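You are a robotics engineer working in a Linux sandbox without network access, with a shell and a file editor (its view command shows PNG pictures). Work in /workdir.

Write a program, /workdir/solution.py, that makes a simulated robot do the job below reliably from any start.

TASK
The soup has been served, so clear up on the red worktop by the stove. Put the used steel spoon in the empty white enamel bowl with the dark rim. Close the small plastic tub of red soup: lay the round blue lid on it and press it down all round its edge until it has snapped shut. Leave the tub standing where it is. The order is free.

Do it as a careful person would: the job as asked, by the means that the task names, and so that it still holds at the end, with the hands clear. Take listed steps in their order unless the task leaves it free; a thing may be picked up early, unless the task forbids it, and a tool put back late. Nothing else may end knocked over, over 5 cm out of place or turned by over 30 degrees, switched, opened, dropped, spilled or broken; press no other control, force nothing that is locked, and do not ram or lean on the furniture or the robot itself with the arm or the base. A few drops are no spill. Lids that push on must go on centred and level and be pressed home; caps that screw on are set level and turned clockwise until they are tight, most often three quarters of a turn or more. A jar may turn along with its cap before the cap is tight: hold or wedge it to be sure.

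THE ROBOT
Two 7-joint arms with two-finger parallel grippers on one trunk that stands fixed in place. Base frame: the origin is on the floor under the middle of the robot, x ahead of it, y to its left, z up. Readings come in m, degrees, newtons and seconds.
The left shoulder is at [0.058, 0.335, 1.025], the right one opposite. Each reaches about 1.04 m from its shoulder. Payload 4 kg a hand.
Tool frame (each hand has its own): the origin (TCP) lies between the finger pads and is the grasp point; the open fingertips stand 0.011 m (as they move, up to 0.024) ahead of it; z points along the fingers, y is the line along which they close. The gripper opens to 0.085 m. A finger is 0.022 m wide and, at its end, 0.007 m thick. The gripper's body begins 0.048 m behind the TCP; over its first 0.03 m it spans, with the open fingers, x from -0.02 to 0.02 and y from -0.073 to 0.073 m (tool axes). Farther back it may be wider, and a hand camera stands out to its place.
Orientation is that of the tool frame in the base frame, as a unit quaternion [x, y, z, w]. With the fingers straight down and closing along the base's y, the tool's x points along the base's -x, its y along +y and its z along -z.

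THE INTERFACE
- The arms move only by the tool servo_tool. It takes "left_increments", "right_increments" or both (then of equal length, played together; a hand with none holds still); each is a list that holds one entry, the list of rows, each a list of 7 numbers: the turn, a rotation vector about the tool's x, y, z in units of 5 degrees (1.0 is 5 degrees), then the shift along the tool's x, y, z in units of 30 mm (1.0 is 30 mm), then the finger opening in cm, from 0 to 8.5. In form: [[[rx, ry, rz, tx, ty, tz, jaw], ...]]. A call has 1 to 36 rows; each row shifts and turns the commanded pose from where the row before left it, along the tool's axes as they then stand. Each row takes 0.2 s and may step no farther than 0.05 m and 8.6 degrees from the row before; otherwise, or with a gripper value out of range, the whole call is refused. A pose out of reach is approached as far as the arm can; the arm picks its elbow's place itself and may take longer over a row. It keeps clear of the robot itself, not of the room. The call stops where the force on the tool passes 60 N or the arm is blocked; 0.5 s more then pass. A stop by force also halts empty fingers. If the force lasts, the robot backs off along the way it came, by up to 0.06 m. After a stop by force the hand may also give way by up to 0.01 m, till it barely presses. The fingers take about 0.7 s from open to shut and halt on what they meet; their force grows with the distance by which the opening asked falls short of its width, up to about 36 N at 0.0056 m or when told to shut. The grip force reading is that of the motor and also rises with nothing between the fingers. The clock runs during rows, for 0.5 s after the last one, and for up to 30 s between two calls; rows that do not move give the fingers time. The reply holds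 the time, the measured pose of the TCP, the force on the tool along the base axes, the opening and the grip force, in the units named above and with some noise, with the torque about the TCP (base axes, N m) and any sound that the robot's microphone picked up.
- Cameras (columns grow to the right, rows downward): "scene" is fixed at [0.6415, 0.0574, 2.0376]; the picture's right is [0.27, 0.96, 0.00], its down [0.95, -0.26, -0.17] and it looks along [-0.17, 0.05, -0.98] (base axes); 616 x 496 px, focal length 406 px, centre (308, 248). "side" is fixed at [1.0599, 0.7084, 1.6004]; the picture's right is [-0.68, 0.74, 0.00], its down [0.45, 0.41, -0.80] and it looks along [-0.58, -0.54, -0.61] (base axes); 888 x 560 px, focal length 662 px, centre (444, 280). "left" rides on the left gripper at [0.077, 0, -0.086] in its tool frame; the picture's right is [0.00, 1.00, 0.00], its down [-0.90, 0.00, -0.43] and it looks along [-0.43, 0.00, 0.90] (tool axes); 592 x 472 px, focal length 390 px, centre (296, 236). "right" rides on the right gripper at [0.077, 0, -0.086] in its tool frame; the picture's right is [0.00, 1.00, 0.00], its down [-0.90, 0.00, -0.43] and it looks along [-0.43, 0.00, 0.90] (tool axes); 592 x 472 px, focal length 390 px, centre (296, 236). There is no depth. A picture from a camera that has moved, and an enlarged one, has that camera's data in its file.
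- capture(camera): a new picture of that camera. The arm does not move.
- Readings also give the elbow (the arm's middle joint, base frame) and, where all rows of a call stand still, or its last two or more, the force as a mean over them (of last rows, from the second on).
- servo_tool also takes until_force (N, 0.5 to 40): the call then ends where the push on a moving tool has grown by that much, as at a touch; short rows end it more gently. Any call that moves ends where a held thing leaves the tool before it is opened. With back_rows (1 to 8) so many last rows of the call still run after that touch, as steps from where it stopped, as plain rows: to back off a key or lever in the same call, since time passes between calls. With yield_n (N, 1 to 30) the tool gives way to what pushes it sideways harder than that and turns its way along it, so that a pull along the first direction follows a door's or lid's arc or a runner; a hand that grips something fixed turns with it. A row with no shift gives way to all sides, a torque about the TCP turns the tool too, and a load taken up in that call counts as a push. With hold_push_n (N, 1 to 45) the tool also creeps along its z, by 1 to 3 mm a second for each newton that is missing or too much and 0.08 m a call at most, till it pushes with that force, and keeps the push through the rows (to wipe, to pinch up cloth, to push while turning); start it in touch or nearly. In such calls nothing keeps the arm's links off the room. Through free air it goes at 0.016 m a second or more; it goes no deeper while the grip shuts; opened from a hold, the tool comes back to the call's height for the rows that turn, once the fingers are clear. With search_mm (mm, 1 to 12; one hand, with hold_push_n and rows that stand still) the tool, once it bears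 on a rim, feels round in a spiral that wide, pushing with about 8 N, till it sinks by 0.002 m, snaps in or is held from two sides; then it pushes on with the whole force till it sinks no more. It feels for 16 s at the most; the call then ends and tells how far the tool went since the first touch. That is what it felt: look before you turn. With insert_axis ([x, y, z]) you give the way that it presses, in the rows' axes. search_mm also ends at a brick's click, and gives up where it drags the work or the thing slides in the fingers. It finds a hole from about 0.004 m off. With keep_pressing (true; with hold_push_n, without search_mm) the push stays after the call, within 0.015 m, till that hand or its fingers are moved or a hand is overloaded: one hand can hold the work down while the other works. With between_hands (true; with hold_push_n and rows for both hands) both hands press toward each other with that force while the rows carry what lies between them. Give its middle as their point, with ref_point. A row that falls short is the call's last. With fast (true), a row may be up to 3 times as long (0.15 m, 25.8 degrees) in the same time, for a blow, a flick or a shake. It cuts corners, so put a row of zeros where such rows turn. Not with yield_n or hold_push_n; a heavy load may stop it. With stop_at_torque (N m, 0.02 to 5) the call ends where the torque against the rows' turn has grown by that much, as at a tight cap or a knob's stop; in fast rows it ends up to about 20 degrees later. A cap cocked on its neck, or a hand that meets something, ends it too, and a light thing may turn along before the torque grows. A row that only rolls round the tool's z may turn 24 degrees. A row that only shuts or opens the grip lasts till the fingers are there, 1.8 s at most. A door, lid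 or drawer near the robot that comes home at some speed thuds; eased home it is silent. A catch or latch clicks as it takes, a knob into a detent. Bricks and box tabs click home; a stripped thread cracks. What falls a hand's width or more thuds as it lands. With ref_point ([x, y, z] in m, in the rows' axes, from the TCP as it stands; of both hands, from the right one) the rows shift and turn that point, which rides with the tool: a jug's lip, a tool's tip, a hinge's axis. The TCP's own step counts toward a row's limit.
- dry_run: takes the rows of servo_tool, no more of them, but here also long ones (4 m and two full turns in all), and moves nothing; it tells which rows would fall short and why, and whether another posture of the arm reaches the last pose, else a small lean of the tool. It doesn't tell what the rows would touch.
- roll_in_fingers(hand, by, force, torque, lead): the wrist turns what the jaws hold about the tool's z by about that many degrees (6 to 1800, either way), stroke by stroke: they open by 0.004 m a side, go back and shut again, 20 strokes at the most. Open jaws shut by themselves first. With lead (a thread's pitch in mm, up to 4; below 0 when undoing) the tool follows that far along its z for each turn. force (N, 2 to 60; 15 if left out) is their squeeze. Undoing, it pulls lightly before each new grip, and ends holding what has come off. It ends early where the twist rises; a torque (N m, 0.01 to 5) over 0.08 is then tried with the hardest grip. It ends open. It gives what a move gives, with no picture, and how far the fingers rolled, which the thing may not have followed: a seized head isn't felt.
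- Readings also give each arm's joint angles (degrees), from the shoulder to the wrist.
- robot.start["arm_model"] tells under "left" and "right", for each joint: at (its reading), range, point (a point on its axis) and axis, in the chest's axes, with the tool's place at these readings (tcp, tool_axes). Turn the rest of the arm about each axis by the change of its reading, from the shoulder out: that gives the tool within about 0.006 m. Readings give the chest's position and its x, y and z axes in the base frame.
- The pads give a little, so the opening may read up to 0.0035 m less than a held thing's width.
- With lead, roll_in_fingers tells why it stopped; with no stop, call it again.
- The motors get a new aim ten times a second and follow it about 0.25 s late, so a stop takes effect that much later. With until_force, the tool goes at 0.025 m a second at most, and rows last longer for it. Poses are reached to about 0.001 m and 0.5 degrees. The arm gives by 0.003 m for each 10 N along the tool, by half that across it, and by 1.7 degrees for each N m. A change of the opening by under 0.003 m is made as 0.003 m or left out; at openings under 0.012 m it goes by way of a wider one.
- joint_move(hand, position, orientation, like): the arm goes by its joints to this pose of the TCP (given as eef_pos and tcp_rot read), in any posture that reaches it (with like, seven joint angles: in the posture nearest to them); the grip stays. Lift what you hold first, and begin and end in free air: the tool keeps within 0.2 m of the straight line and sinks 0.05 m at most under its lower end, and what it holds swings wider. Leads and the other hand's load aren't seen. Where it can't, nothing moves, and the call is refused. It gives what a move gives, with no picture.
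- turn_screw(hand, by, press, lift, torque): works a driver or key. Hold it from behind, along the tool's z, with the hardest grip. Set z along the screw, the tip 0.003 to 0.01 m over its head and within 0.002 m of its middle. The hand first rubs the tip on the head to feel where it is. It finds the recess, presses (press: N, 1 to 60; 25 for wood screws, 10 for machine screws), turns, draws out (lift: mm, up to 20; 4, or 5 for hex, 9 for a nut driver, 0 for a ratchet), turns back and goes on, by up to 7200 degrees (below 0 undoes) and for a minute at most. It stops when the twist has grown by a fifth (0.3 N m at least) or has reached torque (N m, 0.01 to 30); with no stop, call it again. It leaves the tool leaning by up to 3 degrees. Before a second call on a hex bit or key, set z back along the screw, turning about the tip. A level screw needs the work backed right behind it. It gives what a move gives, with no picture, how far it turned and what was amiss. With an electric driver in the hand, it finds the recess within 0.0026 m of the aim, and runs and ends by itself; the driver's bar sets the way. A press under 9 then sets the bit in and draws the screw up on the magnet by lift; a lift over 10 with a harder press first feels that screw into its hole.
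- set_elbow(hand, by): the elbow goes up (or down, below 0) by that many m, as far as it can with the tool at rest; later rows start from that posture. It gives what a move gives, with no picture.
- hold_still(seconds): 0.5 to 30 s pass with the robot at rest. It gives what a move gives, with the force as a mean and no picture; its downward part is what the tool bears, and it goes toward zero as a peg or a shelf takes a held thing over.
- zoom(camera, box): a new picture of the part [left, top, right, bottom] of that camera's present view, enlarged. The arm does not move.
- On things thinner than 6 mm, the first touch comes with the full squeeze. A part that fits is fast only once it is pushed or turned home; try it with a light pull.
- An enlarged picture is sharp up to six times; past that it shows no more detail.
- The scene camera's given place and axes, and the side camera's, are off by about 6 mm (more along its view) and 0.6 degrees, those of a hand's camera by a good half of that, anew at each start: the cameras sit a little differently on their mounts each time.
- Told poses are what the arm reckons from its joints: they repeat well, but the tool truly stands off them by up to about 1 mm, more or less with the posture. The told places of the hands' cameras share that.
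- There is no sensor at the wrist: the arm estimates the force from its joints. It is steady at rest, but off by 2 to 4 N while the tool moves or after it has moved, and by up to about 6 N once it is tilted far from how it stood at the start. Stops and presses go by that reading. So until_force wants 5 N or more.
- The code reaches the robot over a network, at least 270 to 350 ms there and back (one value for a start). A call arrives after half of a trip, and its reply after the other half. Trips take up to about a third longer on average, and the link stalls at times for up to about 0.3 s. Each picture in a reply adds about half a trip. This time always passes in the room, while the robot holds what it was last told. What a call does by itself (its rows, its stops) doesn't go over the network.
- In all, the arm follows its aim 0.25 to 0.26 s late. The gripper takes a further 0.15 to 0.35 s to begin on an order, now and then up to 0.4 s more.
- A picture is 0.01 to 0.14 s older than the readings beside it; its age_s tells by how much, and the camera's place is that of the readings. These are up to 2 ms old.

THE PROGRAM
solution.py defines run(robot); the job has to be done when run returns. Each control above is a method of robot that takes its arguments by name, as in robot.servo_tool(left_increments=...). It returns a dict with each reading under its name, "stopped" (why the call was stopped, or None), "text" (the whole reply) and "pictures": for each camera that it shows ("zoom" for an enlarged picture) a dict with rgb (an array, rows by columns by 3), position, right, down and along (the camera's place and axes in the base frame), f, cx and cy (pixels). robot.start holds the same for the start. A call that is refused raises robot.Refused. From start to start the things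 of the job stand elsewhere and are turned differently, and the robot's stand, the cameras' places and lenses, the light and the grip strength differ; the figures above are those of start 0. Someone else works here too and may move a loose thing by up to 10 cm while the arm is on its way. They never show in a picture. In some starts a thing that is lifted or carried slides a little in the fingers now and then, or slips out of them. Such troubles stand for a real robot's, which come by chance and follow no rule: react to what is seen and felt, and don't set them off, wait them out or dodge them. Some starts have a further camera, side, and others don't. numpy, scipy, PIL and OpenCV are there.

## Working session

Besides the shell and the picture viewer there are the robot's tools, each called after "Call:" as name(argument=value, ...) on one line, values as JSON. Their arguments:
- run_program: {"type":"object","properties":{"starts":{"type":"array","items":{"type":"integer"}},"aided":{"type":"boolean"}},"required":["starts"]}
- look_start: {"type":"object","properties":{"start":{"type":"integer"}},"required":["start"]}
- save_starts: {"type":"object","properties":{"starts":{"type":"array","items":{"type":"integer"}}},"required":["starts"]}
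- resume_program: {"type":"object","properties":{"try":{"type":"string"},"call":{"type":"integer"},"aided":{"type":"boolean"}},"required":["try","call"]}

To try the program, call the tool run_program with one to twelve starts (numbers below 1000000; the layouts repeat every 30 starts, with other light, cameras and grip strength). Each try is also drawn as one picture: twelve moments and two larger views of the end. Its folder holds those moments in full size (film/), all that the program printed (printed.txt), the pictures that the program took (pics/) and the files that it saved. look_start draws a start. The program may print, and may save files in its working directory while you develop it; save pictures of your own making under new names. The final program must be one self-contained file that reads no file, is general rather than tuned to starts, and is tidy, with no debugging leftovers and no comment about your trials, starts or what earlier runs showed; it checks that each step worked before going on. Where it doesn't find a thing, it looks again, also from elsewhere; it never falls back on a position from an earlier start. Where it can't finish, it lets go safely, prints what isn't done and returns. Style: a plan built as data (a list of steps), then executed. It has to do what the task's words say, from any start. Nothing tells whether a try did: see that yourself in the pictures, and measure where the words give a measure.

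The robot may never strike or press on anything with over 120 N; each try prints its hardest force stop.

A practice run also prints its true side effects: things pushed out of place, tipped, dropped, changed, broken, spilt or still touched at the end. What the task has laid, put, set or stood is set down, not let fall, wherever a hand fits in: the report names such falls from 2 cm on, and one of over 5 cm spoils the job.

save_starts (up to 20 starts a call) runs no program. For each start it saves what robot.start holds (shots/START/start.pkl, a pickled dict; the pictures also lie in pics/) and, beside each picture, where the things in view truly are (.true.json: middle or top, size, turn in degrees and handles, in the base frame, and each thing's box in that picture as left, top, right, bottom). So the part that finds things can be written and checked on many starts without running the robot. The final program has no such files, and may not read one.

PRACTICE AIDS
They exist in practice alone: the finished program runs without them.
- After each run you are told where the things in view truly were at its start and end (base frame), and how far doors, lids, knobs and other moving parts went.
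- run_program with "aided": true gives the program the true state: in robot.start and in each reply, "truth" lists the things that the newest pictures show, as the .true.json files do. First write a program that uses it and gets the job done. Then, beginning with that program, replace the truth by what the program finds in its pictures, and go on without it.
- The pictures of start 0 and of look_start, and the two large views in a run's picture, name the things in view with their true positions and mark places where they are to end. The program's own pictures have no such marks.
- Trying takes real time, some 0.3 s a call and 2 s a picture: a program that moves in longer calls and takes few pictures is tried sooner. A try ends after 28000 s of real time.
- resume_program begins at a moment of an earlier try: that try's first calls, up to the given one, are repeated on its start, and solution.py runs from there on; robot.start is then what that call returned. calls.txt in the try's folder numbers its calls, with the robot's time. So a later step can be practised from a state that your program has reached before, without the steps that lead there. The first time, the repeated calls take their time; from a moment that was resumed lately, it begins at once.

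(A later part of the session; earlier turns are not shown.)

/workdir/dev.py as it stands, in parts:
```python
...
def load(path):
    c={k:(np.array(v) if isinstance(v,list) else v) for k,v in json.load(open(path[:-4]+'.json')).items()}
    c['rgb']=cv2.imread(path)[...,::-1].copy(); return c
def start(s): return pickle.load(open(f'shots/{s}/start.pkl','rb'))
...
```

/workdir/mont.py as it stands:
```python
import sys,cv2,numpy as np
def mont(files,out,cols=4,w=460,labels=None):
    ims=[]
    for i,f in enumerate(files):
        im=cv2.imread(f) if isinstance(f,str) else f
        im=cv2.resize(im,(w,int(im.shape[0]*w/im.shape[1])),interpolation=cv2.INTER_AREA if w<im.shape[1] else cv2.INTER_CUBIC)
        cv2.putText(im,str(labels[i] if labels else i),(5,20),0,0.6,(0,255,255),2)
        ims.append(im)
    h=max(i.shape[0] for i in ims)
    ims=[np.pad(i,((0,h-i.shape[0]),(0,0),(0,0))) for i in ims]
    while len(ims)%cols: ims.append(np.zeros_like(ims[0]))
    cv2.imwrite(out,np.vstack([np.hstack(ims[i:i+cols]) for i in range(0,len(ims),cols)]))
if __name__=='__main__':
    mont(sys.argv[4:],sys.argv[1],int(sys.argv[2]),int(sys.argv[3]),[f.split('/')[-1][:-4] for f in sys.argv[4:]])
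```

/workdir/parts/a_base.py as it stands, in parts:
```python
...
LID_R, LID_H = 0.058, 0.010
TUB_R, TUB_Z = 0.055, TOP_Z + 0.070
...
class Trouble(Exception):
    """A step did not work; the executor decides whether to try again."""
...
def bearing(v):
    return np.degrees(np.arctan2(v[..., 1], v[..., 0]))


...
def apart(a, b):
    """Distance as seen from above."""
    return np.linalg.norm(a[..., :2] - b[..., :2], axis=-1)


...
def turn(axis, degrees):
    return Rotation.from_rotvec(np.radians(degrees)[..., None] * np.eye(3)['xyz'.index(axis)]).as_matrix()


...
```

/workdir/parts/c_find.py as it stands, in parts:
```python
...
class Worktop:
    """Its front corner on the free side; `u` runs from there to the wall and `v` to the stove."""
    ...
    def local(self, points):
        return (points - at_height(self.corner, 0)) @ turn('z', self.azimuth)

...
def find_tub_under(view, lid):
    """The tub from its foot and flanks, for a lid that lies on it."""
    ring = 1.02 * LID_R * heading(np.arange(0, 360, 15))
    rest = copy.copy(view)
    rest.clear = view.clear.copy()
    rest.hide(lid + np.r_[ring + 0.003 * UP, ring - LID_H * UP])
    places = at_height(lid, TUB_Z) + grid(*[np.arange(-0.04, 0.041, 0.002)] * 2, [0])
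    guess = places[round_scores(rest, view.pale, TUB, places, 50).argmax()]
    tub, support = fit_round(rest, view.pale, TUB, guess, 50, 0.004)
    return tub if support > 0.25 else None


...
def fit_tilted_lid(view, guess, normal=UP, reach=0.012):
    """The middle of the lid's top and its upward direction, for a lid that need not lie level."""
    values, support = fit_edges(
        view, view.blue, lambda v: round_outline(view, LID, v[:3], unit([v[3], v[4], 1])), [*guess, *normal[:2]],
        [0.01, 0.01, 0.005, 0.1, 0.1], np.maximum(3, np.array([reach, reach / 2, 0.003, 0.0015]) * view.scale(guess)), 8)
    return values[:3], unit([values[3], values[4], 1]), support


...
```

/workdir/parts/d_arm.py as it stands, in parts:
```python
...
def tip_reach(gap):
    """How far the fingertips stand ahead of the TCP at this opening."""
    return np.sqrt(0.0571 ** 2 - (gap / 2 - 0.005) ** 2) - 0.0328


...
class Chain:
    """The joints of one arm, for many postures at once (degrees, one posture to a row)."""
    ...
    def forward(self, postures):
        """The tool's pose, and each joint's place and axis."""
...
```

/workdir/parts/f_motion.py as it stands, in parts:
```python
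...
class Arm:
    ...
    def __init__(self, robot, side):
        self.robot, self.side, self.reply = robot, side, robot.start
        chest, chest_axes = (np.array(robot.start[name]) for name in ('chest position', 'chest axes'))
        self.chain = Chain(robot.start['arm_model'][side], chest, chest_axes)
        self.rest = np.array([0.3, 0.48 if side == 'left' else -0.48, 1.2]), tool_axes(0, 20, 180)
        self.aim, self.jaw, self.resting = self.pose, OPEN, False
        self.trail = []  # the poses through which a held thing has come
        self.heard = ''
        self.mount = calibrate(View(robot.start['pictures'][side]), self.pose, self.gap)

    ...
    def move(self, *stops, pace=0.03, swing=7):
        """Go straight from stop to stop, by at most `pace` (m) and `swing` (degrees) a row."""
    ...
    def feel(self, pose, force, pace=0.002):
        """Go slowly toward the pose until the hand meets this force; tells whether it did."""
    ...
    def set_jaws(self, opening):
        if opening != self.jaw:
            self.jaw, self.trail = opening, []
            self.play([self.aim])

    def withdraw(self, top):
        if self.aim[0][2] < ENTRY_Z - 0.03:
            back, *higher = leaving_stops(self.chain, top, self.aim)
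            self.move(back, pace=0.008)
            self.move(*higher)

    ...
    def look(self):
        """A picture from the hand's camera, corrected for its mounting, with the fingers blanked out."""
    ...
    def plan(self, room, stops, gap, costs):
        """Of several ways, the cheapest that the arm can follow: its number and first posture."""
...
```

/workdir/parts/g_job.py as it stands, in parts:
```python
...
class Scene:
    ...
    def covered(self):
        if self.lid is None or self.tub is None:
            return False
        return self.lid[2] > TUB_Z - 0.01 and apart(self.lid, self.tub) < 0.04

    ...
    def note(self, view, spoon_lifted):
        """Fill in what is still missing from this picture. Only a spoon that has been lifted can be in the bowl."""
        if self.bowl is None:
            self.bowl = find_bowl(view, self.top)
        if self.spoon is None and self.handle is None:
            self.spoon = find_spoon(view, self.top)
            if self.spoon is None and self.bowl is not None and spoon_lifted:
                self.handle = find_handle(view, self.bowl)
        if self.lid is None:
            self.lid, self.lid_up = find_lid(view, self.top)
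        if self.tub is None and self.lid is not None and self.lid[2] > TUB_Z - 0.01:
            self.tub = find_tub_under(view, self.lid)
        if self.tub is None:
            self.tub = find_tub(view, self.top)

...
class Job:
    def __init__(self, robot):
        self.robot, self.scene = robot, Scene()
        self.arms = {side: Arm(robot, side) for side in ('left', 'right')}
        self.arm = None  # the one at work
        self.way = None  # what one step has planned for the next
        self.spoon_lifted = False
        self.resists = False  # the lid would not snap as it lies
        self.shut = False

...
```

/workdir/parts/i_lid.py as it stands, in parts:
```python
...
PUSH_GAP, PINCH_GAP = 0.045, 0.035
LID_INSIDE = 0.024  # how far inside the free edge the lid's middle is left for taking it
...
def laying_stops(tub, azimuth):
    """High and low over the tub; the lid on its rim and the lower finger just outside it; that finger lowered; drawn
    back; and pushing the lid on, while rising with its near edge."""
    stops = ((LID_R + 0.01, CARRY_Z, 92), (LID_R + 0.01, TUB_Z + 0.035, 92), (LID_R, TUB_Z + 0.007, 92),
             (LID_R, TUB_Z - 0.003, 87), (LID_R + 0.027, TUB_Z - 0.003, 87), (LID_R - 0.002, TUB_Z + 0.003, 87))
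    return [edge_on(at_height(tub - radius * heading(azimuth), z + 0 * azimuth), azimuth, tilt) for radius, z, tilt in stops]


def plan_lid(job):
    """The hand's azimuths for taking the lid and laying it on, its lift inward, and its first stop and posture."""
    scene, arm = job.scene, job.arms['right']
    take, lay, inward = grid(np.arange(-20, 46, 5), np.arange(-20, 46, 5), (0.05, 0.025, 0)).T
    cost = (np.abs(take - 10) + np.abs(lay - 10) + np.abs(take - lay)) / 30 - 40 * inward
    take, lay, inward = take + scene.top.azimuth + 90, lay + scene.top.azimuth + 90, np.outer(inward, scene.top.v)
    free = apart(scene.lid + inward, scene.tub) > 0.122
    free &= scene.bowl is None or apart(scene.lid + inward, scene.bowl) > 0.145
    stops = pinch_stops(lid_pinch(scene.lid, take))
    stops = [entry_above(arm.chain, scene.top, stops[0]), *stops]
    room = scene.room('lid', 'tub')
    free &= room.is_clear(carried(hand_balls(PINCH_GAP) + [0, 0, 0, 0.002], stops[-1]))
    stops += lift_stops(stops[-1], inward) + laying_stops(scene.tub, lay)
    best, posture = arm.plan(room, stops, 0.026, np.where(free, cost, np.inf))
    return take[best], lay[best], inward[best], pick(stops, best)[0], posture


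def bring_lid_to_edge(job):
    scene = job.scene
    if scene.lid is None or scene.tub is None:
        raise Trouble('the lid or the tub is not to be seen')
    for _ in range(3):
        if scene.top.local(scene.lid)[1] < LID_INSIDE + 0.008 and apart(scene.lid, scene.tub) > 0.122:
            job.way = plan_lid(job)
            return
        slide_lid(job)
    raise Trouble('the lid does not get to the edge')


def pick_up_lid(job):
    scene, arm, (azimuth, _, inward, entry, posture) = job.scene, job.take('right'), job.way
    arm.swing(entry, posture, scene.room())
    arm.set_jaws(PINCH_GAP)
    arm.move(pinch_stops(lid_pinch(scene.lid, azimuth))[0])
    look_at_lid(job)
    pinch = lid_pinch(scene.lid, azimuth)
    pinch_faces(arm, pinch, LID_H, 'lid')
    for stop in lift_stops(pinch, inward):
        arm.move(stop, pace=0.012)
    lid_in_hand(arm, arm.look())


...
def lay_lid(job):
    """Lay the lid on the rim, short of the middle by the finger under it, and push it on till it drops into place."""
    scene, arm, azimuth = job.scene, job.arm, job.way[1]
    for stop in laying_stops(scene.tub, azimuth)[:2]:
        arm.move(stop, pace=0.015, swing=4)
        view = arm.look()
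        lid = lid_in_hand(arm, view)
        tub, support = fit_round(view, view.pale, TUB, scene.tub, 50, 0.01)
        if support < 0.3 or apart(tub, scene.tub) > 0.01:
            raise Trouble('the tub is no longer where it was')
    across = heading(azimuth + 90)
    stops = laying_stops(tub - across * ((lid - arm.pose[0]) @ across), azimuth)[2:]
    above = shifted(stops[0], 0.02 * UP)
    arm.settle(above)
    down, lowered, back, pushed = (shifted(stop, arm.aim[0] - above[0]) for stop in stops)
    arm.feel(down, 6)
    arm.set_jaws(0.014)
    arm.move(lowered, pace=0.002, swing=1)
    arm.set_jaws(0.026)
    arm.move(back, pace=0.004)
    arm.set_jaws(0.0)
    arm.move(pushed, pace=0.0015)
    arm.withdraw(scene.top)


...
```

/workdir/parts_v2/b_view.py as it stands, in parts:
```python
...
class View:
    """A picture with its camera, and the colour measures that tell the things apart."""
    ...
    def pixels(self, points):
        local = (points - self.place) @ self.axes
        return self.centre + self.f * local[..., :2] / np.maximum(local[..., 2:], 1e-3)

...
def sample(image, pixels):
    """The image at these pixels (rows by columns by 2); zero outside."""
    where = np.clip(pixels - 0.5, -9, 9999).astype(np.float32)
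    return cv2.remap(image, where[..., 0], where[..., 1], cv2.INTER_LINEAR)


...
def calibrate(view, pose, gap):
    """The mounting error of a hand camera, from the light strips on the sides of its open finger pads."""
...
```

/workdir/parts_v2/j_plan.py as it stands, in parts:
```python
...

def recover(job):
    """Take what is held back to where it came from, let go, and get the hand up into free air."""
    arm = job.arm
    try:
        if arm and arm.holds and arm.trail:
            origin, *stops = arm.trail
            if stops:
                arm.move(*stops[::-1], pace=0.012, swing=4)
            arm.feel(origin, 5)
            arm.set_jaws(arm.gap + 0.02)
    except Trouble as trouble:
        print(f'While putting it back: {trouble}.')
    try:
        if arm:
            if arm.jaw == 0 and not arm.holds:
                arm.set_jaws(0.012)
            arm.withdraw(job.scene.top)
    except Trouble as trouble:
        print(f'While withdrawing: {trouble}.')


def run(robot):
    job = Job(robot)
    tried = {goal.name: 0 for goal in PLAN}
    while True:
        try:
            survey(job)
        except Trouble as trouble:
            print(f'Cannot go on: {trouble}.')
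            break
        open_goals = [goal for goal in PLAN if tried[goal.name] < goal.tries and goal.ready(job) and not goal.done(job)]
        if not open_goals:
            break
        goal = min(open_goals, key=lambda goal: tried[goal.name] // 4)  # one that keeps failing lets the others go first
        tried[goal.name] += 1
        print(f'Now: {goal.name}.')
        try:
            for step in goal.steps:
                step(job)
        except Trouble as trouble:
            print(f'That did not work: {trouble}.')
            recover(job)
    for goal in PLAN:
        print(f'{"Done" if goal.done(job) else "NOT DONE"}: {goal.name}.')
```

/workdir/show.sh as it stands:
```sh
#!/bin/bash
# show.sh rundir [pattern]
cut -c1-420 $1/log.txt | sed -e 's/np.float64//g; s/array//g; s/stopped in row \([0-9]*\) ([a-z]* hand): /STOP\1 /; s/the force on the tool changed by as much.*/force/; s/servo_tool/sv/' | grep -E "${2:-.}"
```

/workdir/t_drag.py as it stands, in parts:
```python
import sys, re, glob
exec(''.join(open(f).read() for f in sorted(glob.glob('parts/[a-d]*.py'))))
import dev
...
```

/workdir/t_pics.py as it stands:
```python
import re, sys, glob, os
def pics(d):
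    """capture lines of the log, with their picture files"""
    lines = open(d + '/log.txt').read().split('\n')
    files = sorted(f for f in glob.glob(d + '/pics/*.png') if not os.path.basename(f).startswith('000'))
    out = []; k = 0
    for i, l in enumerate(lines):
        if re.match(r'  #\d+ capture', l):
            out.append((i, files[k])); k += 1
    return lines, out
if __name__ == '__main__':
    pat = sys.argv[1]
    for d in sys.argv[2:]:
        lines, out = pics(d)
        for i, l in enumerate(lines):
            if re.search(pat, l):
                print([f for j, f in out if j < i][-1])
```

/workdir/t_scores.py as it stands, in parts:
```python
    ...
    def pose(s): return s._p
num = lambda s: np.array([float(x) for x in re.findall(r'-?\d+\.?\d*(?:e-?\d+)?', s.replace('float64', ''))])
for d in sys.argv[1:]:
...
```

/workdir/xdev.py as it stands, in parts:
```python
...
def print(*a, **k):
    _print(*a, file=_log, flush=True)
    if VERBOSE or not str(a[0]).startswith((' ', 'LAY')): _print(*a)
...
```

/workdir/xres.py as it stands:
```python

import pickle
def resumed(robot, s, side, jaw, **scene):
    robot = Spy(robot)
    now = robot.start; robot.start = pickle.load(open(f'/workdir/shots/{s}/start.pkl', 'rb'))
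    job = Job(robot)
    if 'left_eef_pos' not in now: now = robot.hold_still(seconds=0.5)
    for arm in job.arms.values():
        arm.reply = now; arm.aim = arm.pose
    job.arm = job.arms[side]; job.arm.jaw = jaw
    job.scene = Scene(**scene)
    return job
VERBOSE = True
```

```bash
cd /workdir; cat > t_inhand.py <<'E'
import sys, re, glob
exec(''.join(open(f).read() for f in sorted(glob.glob('parts/[a-d]*.py'))))
import dev
st = dev.start(0); ch = Chain(st['arm_model']['right'], np.array(st['chest position']), np.array(st['chest axes']))
num = lambda s: np.array([float(x) for x in re.findall(r'-?\d+\.?\d*(?:e-?\d+)?', s)])
for d in sys.argv[1:]:
    L = open(d + '/log.txt').read().splitlines(); out = []
    for l in L:
        if 'servo_tool r' in l:
            g = re.findall(r'\[([^\]]+)\]', l); p = num(g[0]); q = num(g[2])
        if l.strip().startswith('lid_in_hand ->'):
            c = num(l.split('->')[1].replace('array', ''))[:3]
            R = ch.forward(q[None])[0][1][0]; s = (c - p) @ turn('z', bearing(R[:, 2])) * 1000
            out.append('%3.0f/%3.0f' % tuple(s[:2]))
        if 'slipped' in l and 'lid' in l: out.append('SLIP')
    print(d[5:], *out)
E
python3 t_inhand.py runs/049_* runs/050_* runs/052_* runs/053_*; python3 t_pics.py 'lid_in_hand ->' runs/053_start184
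```

```text
049_start133
049_start134
049_start135
049_start136
049_start137
049_start138 SLIP SLIP SLIP SLIP SLIP SLIP SLIP SLIP
049_start139
049_start140
049_start141
049_start142
049_start143
049_start144
050_start145 SLIP SLIP  58/  2  59/  1  58/  1
050_start146  66/  1  66/  2  66/  2
050_start147  68/ -0  67/  1  67/ -0
050_start148  69/  0  65/  0  66/ -1
050_start149 SLIP  65/  1  64/  1  64/  2
050_start150  65/ -0  64/  1  62/  3
050_start151  57/ -1  56/ -0  56/ -1
050_start152 SLIP  64/  0  65/  1  69/  1
050_start153  65/  2  64/  1  64/  1
050_start154  67/  0  66/  1  67/  0
050_start157  63/  1 SLIP SLIP  66/  1  64/  2  64/  2
050_start159  66/ -1  66/ -1  63/ -1
052_start160  62/  2  59/  2  60/  1
052_start161  67/ -1  67/  0  67/  1
052_start162  64/  2  65/ -0  66/  2
052_start163  69/ -1  68/  0  68/ -0
052_start167  64/  0  65/  1  65/  0
052_start169  66/ -0  66/ -0  66/ -0
052_start173  68/  1  66/  0  67/  2
052_start175 SLIP SLIP  64/  1  64/  1  64/  2
052_start176 SLIP  67/ -0  66/  1  67/  1
052_start179  67/ -1  66/  0  66/ -0
052_start180  67/  1  66/  2  67/  1
052_start185  66/  1  64/  1  65/  2
053_start164  64/  1  63/  2  64/  0
053_start165  61/  1  65/  1  65/  0
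053_start166  67/  0  66/  1  66/ -0
053_start168  79/ -1  66/ -0  67/ -1
053_start170  65/  2  66/ -0  64/  1
053_start181  65/  1  64/  2  64/  2
053_start182  75/  0  64/  1  65/  1
053_start183 SLIP  64/  2  63/  2  63/  2
053_start184 SLIP SLIP  65/  0  50/  3  50/  4
053_start186  60/  2  60/  2  60/  1
053_start187  66/  1  64/  1  64/  1
053_start188  67/  1  67/  1  67/  0
runs/053_start184/pics/162_right.png
runs/053_start184/pics/165_right.png
runs/053_start184/pics/167_right.png
```

```bash
cd /workdir; python3 mont.py tmp/m.png 3 592 runs/053_start184/pics/162_right.png runs/053_start184/pics/165_right.png runs/053_start184/pics/167_right.png $(python3 t_pics.py 'lid_in_hand ->' runs/053_start168); ./show.sh runs/053_start184 | sed -n '/#131 /,/#134 /p' | cut -c1-200
```

```text
  #131 capture right 
     in hand -> ([ 0.536  -0.0075  1.0625], [0.0153 0.0759 0.997 ], 0.777)
     in hand -> ([ 0.5361 -0.0072  1.0625], [0.0153 0.0763 0.997 ], 0.764)
     in hand -> ([0.5435 0.0042 1.0586], [0.0869 0.0981 0.9914], 0.589)
     in hand -> ([ 0.5303 -0.0171  1.0508], [0.2133 0.1306 0.9682], 0.251)
     in hand -> ([ 0.5366 -0.008   1.0491], [0.11   0.2427 0.9639], 0.000)
     in hand -> ([ 0.5361 -0.0091  1.0452], [0.1345 0.295  0.946 ], 0.000)
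     in hand -> ([ 0.5355 -0.0105  1.0415], [0.157  0.3431 0.9261], 0.000)
     in hand -> ([ 0.5259 -0.0323  1.0354], [0.2354 0.3221 0.917 ], 0.351)
     in hand -> ([ 0.5233 -0.0363  1.0344], [0.2262 0.282  0.9324], 0.426)
     in hand -> ([ 0.5233 -0.0362  1.0341], [0.2275 0.2799 0.9327], 0.439)
    lid_in_hand -> [ 0.536  -0.0075  1.0625]
  #132 sv r t=313 [0.5835, -0.2189, 1.0594] F [2.2, 0.6, -0.5] gap 0.0096 G 40.5 [ -18   40    6  121 -104   92 -109]
  #133 capture right 
     in hand -> ([ 0.61   -0.176   1.0648], [-0.0037  0.0376  0.9993], 0.844)
     in hand -> ([ 0.619  -0.1659  1.0644], [0.0124 0.0493 0.9987], 0.750)
     in hand -> ([ 0.6094 -0.1767  1.0529], [0.2066 0.0595 0.9766], 0.464)
     in hand -> ([ 0.6174 -0.1672  1.0533], [0.1964 0.1187 0.9733], 0.426)
     in hand -> ([ 0.6161 -0.1677  1.0522], [0.1262 0.1406 0.982 ], 0.284)
     in hand -> ([ 0.6168 -0.1666  1.0492], [0.1983 0.266  0.9433], 0.326)
     in hand -> ([ 0.6195 -0.1676  1.043 ], [0.1994 0.2887 0.9364], 0.000)
     in hand -> ([ 0.6163 -0.1666  1.0375], [0.2158 0.3073 0.9268], 0.000)
     in hand -> ([ 0.5949 -0.1827  1.0375], [0.2321 0.2942 0.9271], 0.125)
     in hand -> ([ 0.5997 -0.1791  1.0364], [0.2483 0.2973 0.9219], 0.125)
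    lid_in_hand -> [ 0.61   -0.176   1.0648]
    fit_round -> ([ 0.6416 -0.1452  0.98  ], 0.802)
  #134 sv r t=315 [0.5834, -0.2193, 1.0138] F [2.0, -0.6, 1.0] gap 0.0096 G 41.4 [ -19   47    6  121 -104   93 -102]
```

View /workdir/tmp/m.png

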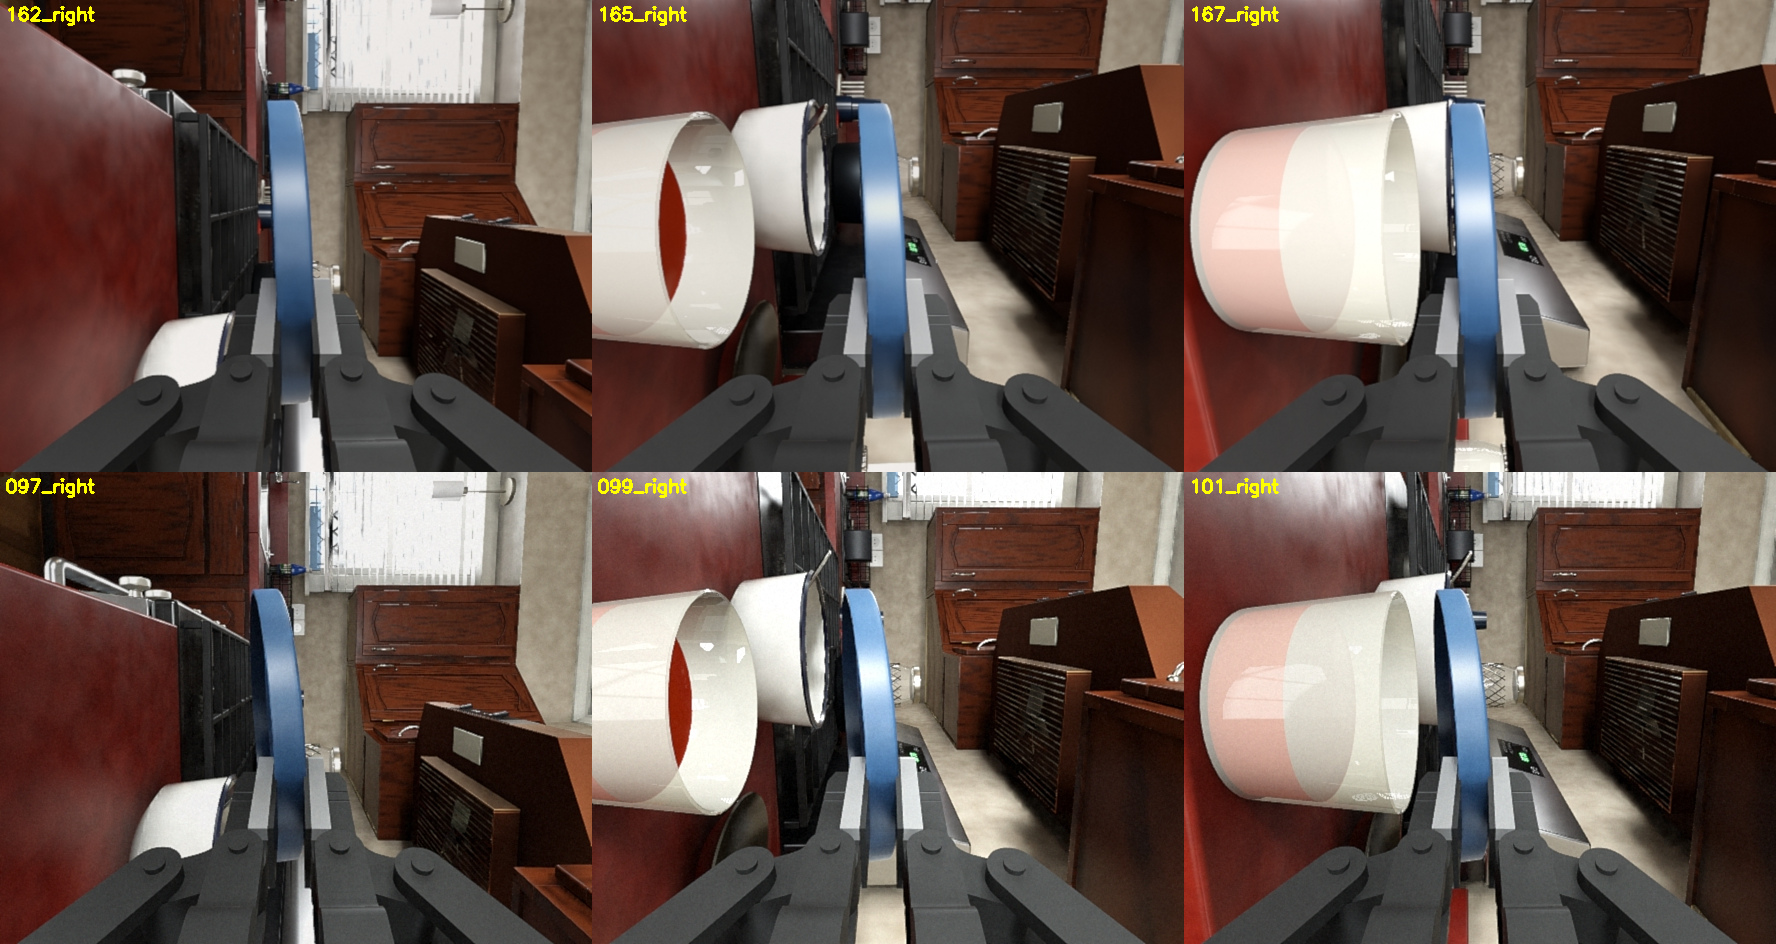

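```bash
cd /workdir; export OMP_NUM_THREADS=1 OPENBLAS_NUM_THREADS=1; cat > t_hand4.py <<'E'
import sys, re, glob, pickle, time
exec(''.join(open(f).read() for f in sorted(glob.glob('parts/[a-i]*.py'))))
import dev, t_pics
np.set_printoptions(suppress=True,linewidth=200,precision=1)
C=np.array([[0,1,0],[-0.9027,0,-0.4303],[-0.4303,0,0.9027]]).T
def pose_of(pic):
    R=View(pic).axes@C.T; R=Rotation.from_matrix(R).as_matrix()
    return pic['position']-R@[0.077,0,-0.086],R
class FakeArm(Arm):
    def __init__(s,pic,mount,gap,side='right'):
        s.side=side; s.mount=mount; s._p=pose_of(pic); s.jaw=0
        s.reply={side+'_finger_gap':gap}
        class R:
            def capture(_,camera): return {'pictures':{side:pic}}
        s.robot=R()
    @property
    def pose(s): return s._p
def inhand(d):
    lines,out=t_pics.pics(d); p=dev.load(f'{d}/pics/000_right.png'); m=calibrate(View(p),pose_of(p),0.0853)
    for i,f in out:
        g=re.search(r'gap ([\d.]+)',lines[i-1])
        if 'right' in f and g and 0.004<float(g[1])<0.012:
            yield f,FakeArm(dev.load(f),m,float(g[1]))
def near_edge(arm, view):
    z = np.arange(-0.04, 0.03, 0.0002)
    pts = arm.pose[0] + np.outer(z, arm.pose[1][:, 2]) + np.array([-0.002, 0, 0.002])[:, None, None] * arm.pose[1][:, 1]
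    b = sample(view.blue, view.pixels(pts)).mean(0)
    k = np.nonzero(b > 10)[0]
    return z[k[0]] * 1000 if len(k) else np.nan
def fits(arm, view, depths):
    out = []
    for depth in depths:
        edge = arm.pose[0] + arm.pose[1] @ [0, LID_H / 2, tip_reach(0) - depth]
        for axes in arm.pose[1] @ turn('x', np.arange(0, 37, 4)):
            out.append(fit_tilted_lid(view, edge + LID_R * axes[:, 2], axes[:, 1], 0.004))
    return max(out, key=lambda f: f[2])
if __name__ == '__main__':
  for d in sys.argv[1:]:
    res = []
    for f, arm in inhand(d):
        v = arm.look(); c, n, s = fits(arm, v, (0.008, 0.015, 0.022, 0.029, 0.036)); l = (c - arm.pose[0]) @ arm.pose[1] * 1000
        res.append('e%3.0f %3.0f/%2.0f t%2.0f s%.2f |' % (near_edge(arm, v) + 58, l[2], l[0], np.degrees(np.arccos(n[2])), s))
    print(d[5:], *res, flush=True)
E
(python3 t_hand4.py runs/052_* runs/050_start14* > tmp/a.txt & python3 t_hand4.py runs/053_* runs/050_start15* runs/049_start138 > tmp/b.txt; wait); cat tmp/a.txt tmp/b.txt
```

```text
052_start160 e 40  55/ 2 t 4 s0.76 | e 39  58/ 1 t 6 s0.80 | e 39  59/ 1 t 6 s0.76 |
052_start161 e 44  66/-0 t 3 s0.87 | e 44  65/-0 t 1 s0.89 | e 44  65/-0 t 1 s0.93 |
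052_start162 e 40  65/ 1 t 3 s0.88 | e 43  65/ 0 t 2 s0.93 | e 43  65/ 0 t 2 s0.90 |
052_start163 e 45  68/-1 t 3 s0.83 | e 45  67/-0 t 2 s0.89 | e 45  68/-0 t 1 s0.85 |
052_start167 e 44  64/ 1 t 3 s0.96 | e 44  64/ 1 t 1 s0.93 | e 44  64/ 1 t 1 s0.88 |
052_start169 e 44  66/-0 t 3 s0.85 | e 44  65/-0 t 2 s0.91 | e 44  65/-0 t 1 s0.85 |
052_start173 e 45  66/-0 t 3 s0.83 | e 45  65/-0 t 1 s0.95 | e 45  65/-0 t 1 s0.98 |
052_start175 e 43  50/ 2 t20 s0.88 | e 44  66/ 1 t14 s0.85 | e 44  64/ 2 t 4 s0.94 | e 44  64/ 2 t 2 s0.98 | e 45  64/ 2 t 2 s0.89 |
052_start176 e 52  64/ 1 t35 s0.95 | e 45  67/ 0 t 3 s0.89 | e 46  66/ 1 t 1 s0.89 | e 46  66/ 1 t 1 s0.89 |
052_start179 e 45  67/-1 t 4 s0.86 | e 46  66/-1 t 2 s0.91 | e 46  66/-1 t 2 s0.89 |
052_start180 e 47  66/ 1 t 4 s0.84 | e 47  65/ 1 t 1 s0.97 | e 47  65/ 1 t 1 s0.93 |
052_start185 e 43  66/ 1 t 3 s0.88 | e 43  64/ 1 t 1 s0.93 | e 43  64/ 1 t 1 s0.94 |
050_start145 e 45  62/ 3 t18 s0.85 | e 48  64/ 1 t29 s0.94 | e 42  59/ 2 t 5 s0.85 | e 42  59/ 2 t 3 s0.90 | e 42  59/ 2 t 3 s0.88 |
050_start146 e 46  66/ 1 t 2 s0.83 | e 48  65/ 1 t 2 s0.86 | e 48  65/ 1 t 2 s0.84 |
050_start147 e 44  83/-2 t 5 s0.81 | e 44  66/-0 t 2 s0.91 | e 45  65/-0 t 2 s0.90 |
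050_start148 e 43  67/-1 t 3 s0.76 | e 44  64/-0 t 6 s0.80 | e 43  65/-1 t 6 s0.81 |
050_start149 e 42  61/ 1 t18 s0.89 | e 44  65/ 1 t 4 s0.85 | e 44  64/ 1 t 5 s0.90 | e 45  64/ 1 t 4 s0.85 |
053_start164 e 45  64/ 1 t 4 s0.89 | e 45  63/ 1 t 1 s0.90 | e 45  64/ 1 t 1 s0.88 |
053_start165 e 45  60/ 1 t 4 s0.91 | e 45  64/ 0 t 2 s0.96 | e 45  64/ 0 t 2 s0.96 |
053_start166 e 43  66/-0 t 3 s0.86 | e 44  65/-0 t 2 s0.94 | e 44  65/-0 t 2 s0.94 |
053_start168 e 46  78/-2 t11 s0.79 | e 46  66/ 0 t 8 s0.81 | e 46  67/-0 t 8 s0.79 |
053_start170 e 44  65/ 1 t 4 s0.85 | e 45  66/ 1 t 2 s0.93 | e 45  64/ 1 t 2 s0.90 |
053_start181 e 29  77/ 1 t 3 s0.76 | e 20  65/ 2 t 1 s0.91 | e 45  65/ 2 t 0 s0.89 |
053_start182 e 46  77/-0 t 4 s0.81 | e 46  64/ 1 t 2 s0.85 | e 46  65/ 1 t 1 s0.89 |
053_start183 e 47  64/ 2 t24 s0.95 | e 44  64/ 2 t 3 s0.84 | e 45  63/ 2 t 1 s0.95 | e 45  63/ 2 t 1 s0.90 |
053_start184 e 48  66/ 3 t17 s0.83 | e 51  63/ 1 t28 s0.91 | e 42  68/ 1 t 5 s0.80 | e 37  51/ 3 t 6 s0.83 | e 37  51/ 4 t 3 s0.90 |
053_start186 e 41  53/ 2 t 8 s0.78 | e 42  58/ 1 t 6 s0.83 | e 42  57/ 1 t10 s0.83 |
053_start187 e 41  64/ 1 t 3 s0.84 | e 41  63/ 1 t 1 s0.89 | e 41  63/ 1 t 1 s0.86 |
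053_start188 e 44  67/ 1 t 3 s0.86 | e 45  66/ 1 t 2 s0.86 | e 45  67/ 1 t 1 s0.84 |
050_start150 e 43  64/ 1 t 3 s0.84 | e 44  63/ 1 t 1 s0.85 | e 44  62/ 3 t 1 s0.90 |
050_start151 e 36  56/-2 t 6 s0.83 | e 36  55/-1 t 3 s0.85 | e 36  55/-1 t 3 s0.87 |
050_start152 e 42  61/ 1 t21 s0.83 | e 43  65/ 2 t 4 s0.89 | e 24  66/ 1 t 9 s0.78 | e 43  80/-0 t 9 s0.73 |
050_start153 e 45  65/ 2 t 4 s0.84 | e 45  64/ 2 t 2 s0.88 | e 45  64/ 2 t 2 s0.88 |
050_start154 e 46  71/-0 t 3 s0.76 | e 45  64/ 0 t 0 s0.94 | e 45  65/ 0 t 1 s0.85 |
050_start157 e 40  62/ 1 t 4 s0.81 | e 45  60/ 1 t17 s0.89 | e 49  65/-1 t33 s0.96 | e 43  64/ 1 t 3 s0.86 | e 44  63/ 1 t 1 s0.93 | e 43  63/ 2 t 1 s0.89 |
050_start159 e 42  65/-1 t 3 s0.85 | e 43  64/-1 t 1 s0.91 | e 41  61/-1 t 6 s0.85 |
049_start138 e 47  67/-0 t 2 s0.81 | e 48  67/ 0 t10 s0.83 | e 47  68/ 0 t 2 s0.91 | e 48  65/ 1 t21 s0.93 | e 48  62/ 1 t24 s0.89 | e 47  68/-0 t 2 s0.88 | e 47  67/ 0 t 9 s0.83 | e 47  66/ 1 t 2 s0.79 | e 46  67/-0 t 2 s0.83 | e 44  62/-0 t 2 s0.89 | e 42  59/-0 t 2 s0.87 |
```

```bash
cd /workdir; python3 - <<'E'
def sub(f, a, b):
    f = 'parts/' + f + '.py'
    s = open(f).read(); assert s.count(a) == 1, (f, a, s.count(a)); open(f, 'w').write(s.replace(a, b))
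sub('i_lid', '''that finger lowered; drawn
    back; and pushing the lid on, while rising with its near edge."""''', '''that finger lowered; drawn
    back, even from a lid that has slid deep into the fingers; and pushing the lid on, rising with its near edge."""''')
sub('i_lid', '(LID_R + 0.027, TUB_Z - 0.003, 87)', '(LID_R + 0.047, TUB_Z - 0.007, 87)')
sub('i_lid', 'arm.plan(room, stops, 0.026, np.where', 'arm.plan(room, stops, PINCH_GAP, np.where')
sub('i_lid', '''    arm.set_jaws(0.026)
    arm.move(back, pace=0.004)
    arm.set_jaws(0.0)
''', '''    arm.set_jaws(PINCH_GAP)
    arm.move(back, pace=0.004)
    arm.set_jaws(0.0)
    if arm.holds:
        raise Trouble('the lid is still between the fingers')
''')
sub('i_lid', 'if scene.top.local(scene.lid)[1] < LID_INSIDE + 0.008 and', 'if abs(scene.top.local(scene.lid)[1] - LID_INSIDE) < 0.008 and')
sub('g_job', 'return self.lid[2] > TUB_Z - 0.01 and apart(self.lid, self.tub) < 0.04', 'return self.lid[2] > TUB_Z - 0.015 and apart(self.lid, self.tub) < TUB_R')
sub('g_job', 'self.lid is not None and self.lid[2] > TUB_Z - 0.01:', 'self.lid is not None and self.lid[2] > TUB_Z - 0.015:')
sub('c_find', 'np.arange(-0.04, 0.041, 0.002)', 'np.arange(-TUB_R, TUB_R, 0.002)')
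s = open('parts/j_plan.py').read()
a, b = s.index('def recover(job):'), s.index('def run(robot):')
s = s[:a] + '''def let_go(job):
    """Take what is held back the way it came, set it down, and part the fingers."""
    arm = job.arm
    if arm.holds:
        origin, *stops = arm.trail or [arm.aim]
        if stops:
            arm.move(*stops[::-1], pace=0.012, swing=4)
        arm.feel(origin, 5)
        arm.set_jaws(arm.gap + 0.02)
    elif arm.jaw == 0:
        arm.set_jaws(0.012)


def recover(job):
    """Get the hand empty and up into free air; tells whether it is empty."""
    for _ in range(3):
        try:
            let_go(job)
            job.arm.withdraw(job.scene.top)
            break
        except Trouble as trouble:
            print(f'While backing off: {trouble}.')
    return not job.arm.holds


''' + s[b:]
s = s.replace('''            recover(job)
''', '''            if not recover(job):
                break
''')
open('parts/j_plan.py', 'w').write(s)
sub('g_job', "self.arm = None  # the one at work", "self.arm = self.arms['left']  # the one at work")
E
cat > x10.py <<'E'

def run(robot):
    job = resumed(robot, 4, 'right', 0.0, top=Worktop(np.array([0.418, -0.0, 0.91]), -45.0), tub=np.array([0.6381, -0.1474, 0.98]))
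    job.way = 65, 54.99
    _sj = job.arm.set_jaws
    def sj(o): _sj(o); job.robot.capture(camera='right')
    job.arm.set_jaws = sj
    lay_lid(job)
    job.robot.capture(camera='scene')
E
./show.sh runs/053_start184 fit_worktop | head -3; ./build.sh xdev.py xres.py x10.py
```

```text
    fit_worktop -> (Worktop(corner=([0.4013, 0.0231, 0.91  ]), azimuth=(-45.71813698952836)), 0.875)
    fit_worktop -> (Worktop(corner=([0.3931, 0.0203, 0.91  ]), azimuth=(-45.06605936243201)), 0.833)
    fit_worktop -> (Worktop(corner=([0.3933, 0.0193, 0.91  ]), azimuth=(-44.98655267546066)), 0.818)
```

```bash
cd /workdir && ls && cat build.sh && wc -l parts/*.py && cat x10.py xres.py xdev.py
```

```text
__pycache__
build.sh
dev.py
ex.py
kin.py
lib0.py
log.txt
mont.py
par.sh
parts
parts_v1
parts_v2
pics
runs
shots
show.sh
solution.py
start0
t_b.py
t_cal.py
t_cal2.py
t_col.py
t_drag.py
t_face.py
t_find.py
t_grasps.py
t_hand.py
t_hand2.py
t_hand3.py
t_hand4.py
t_inhand.py
t_pics.py
t_plan.py
t_plan2.py
t_press.py
t_scores.py
t_sim.py
t_sim_hooks.py
t_sw.py
t_u.py
t_why.py
tab.py
tmp
x1.py
x10.py
x2.py
x3.py
x4.py
x5.py
x6.py
x7.py
x8.py
x9.py
xdev.py
xres.py
xspoon.py
#!/bin/bash
# build.sh extra.py ... : concatenates the parts and the extras
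cd /workdir; cat parts/*.py "$@" > solution.py; python3 -m py_compile solution.py
   91 parts/a_base.py
  115 parts/b_view.py
  239 parts/c_find.py
  149 parts/d_arm.py
   44 parts/e_spoonplan.py
  167 parts/f_motion.py
  122 parts/g_job.py
  203 parts/h_spoon.py
  245 parts/i_lid.py
   74 parts/j_plan.py
 1449 total

def run(robot):
    job = resumed(robot, 4, 'right', 0.0, top=Worktop(np.array([0.418, -0.0, 0.91]), -45.0), tub=np.array([0.6381, -0.1474, 0.98]))
    job.way = 65, 54.99
    _sj = job.arm.set_jaws
    def sj(o): _sj(o); job.robot.capture(camera='right')
    job.arm.set_jaws = sj
    lay_lid(job)
    job.robot.capture(camera='scene')

import pickle
def resumed(robot, s, side, jaw, **scene):
    robot = Spy(robot)
    now = robot.start; robot.start = pickle.load(open(f'/workdir/shots/{s}/start.pkl', 'rb'))
    job = Job(robot)
    if 'left_eef_pos' not in now: now = robot.hold_still(seconds=0.5)
    for arm in job.arms.values():
        arm.reply = now; arm.aim = arm.pose
    job.arm = job.arms[side]; job.arm.jaw = jaw
    job.scene = Scene(**scene)
    return job
VERBOSE = True


# ======== development only
import functools, time as _time
np.set_printoptions(suppress=True, precision=4, linewidth=200)
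SHOW = ('spoon', 'enamel bowl', 'soup tub', 'soup tub lid')
VERBOSE = False; _print = print; _log = open('log.txt', 'w')
def print(*a, **k):
    _print(*a, file=_log, flush=True)
    if VERBOSE or not str(a[0]).startswith((' ', 'LAY')): _print(*a)
def _fmt(x):
    if isinstance(x, tuple): return '(' + ', '.join(_fmt(y) for y in x) + ')'
    if isinstance(x, float): return '%.3f' % x
    return str(x)
def _trace(name):
    f = globals()[name]
    @functools.wraps(f)
    def g(*a, **k):
        r = f(*a, **k); print('   ', name, '->', _fmt(r)); return r
    globals()[name] = g
for _n in ('fit_worktop', 'fit_round', 'plan_slide', 'find_lid', 'find_tub', 'find_bowl', 'fit_spoon', 'lid_in_hand', 'look_at_cover', 'find_handle', 'find_tub_under', 'plan_lid'):
    if _n in globals(): _trace(_n)
_ftl = fit_tilted_lid
def fit_tilted_lid(view, guess, normal=UP, reach=0.012):
    r = _ftl(view, guess, normal, reach)
    print('    fit_tilted_lid' if reach > 0.005 else '     in hand', '->', _fmt(r)); return r
class Spy:
    def __init__(s, robot): s.r = robot; s.start = robot.start; s.Refused = robot.Refused; s.n = 0
    def __getattr__(s, name):
        def call(**k):
            s.n += 1
            try: r = getattr(s.r, name)(**k)
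            except s.r.Refused as e:
                print('  #%d %s REFUSED %s' % (s.n, name, e)); raise
            if name == 'capture':
                print('  #%d capture %s' % (s.n, k['camera']), '; '.join('%s %s y%s t%s %s' % (t['name'].split()[-1], t['centre'], t.get('yaw'), t['tilt'], t['foot_top_z']) for t in r.get('truth', []) if t['name'] in SHOW))
            else:
                h = k.get('hand') or ('left' if 'left_increments' in k else 'right')
                extra = [l[:90] for l in r['text'].split('\n') if not l.startswith(('left_', 'right_', 'chest', 'time', 'right joints', 'left joints'))]
                print('  #%d %s %s t=%.0f' % (s.n, name, h[0], r['time']), r[h + '_eef_pos'], 'F', r[h + '_force'], 'gap', r[h + '_finger_gap'], 'G', r[h + '_grip_force'], np.round(r[h + '_joint angles']).astype(int), *extra)
            return r
        return call
if 'run' in globals():
    _run = run
    def run(robot): _run(Spy(robot))
```

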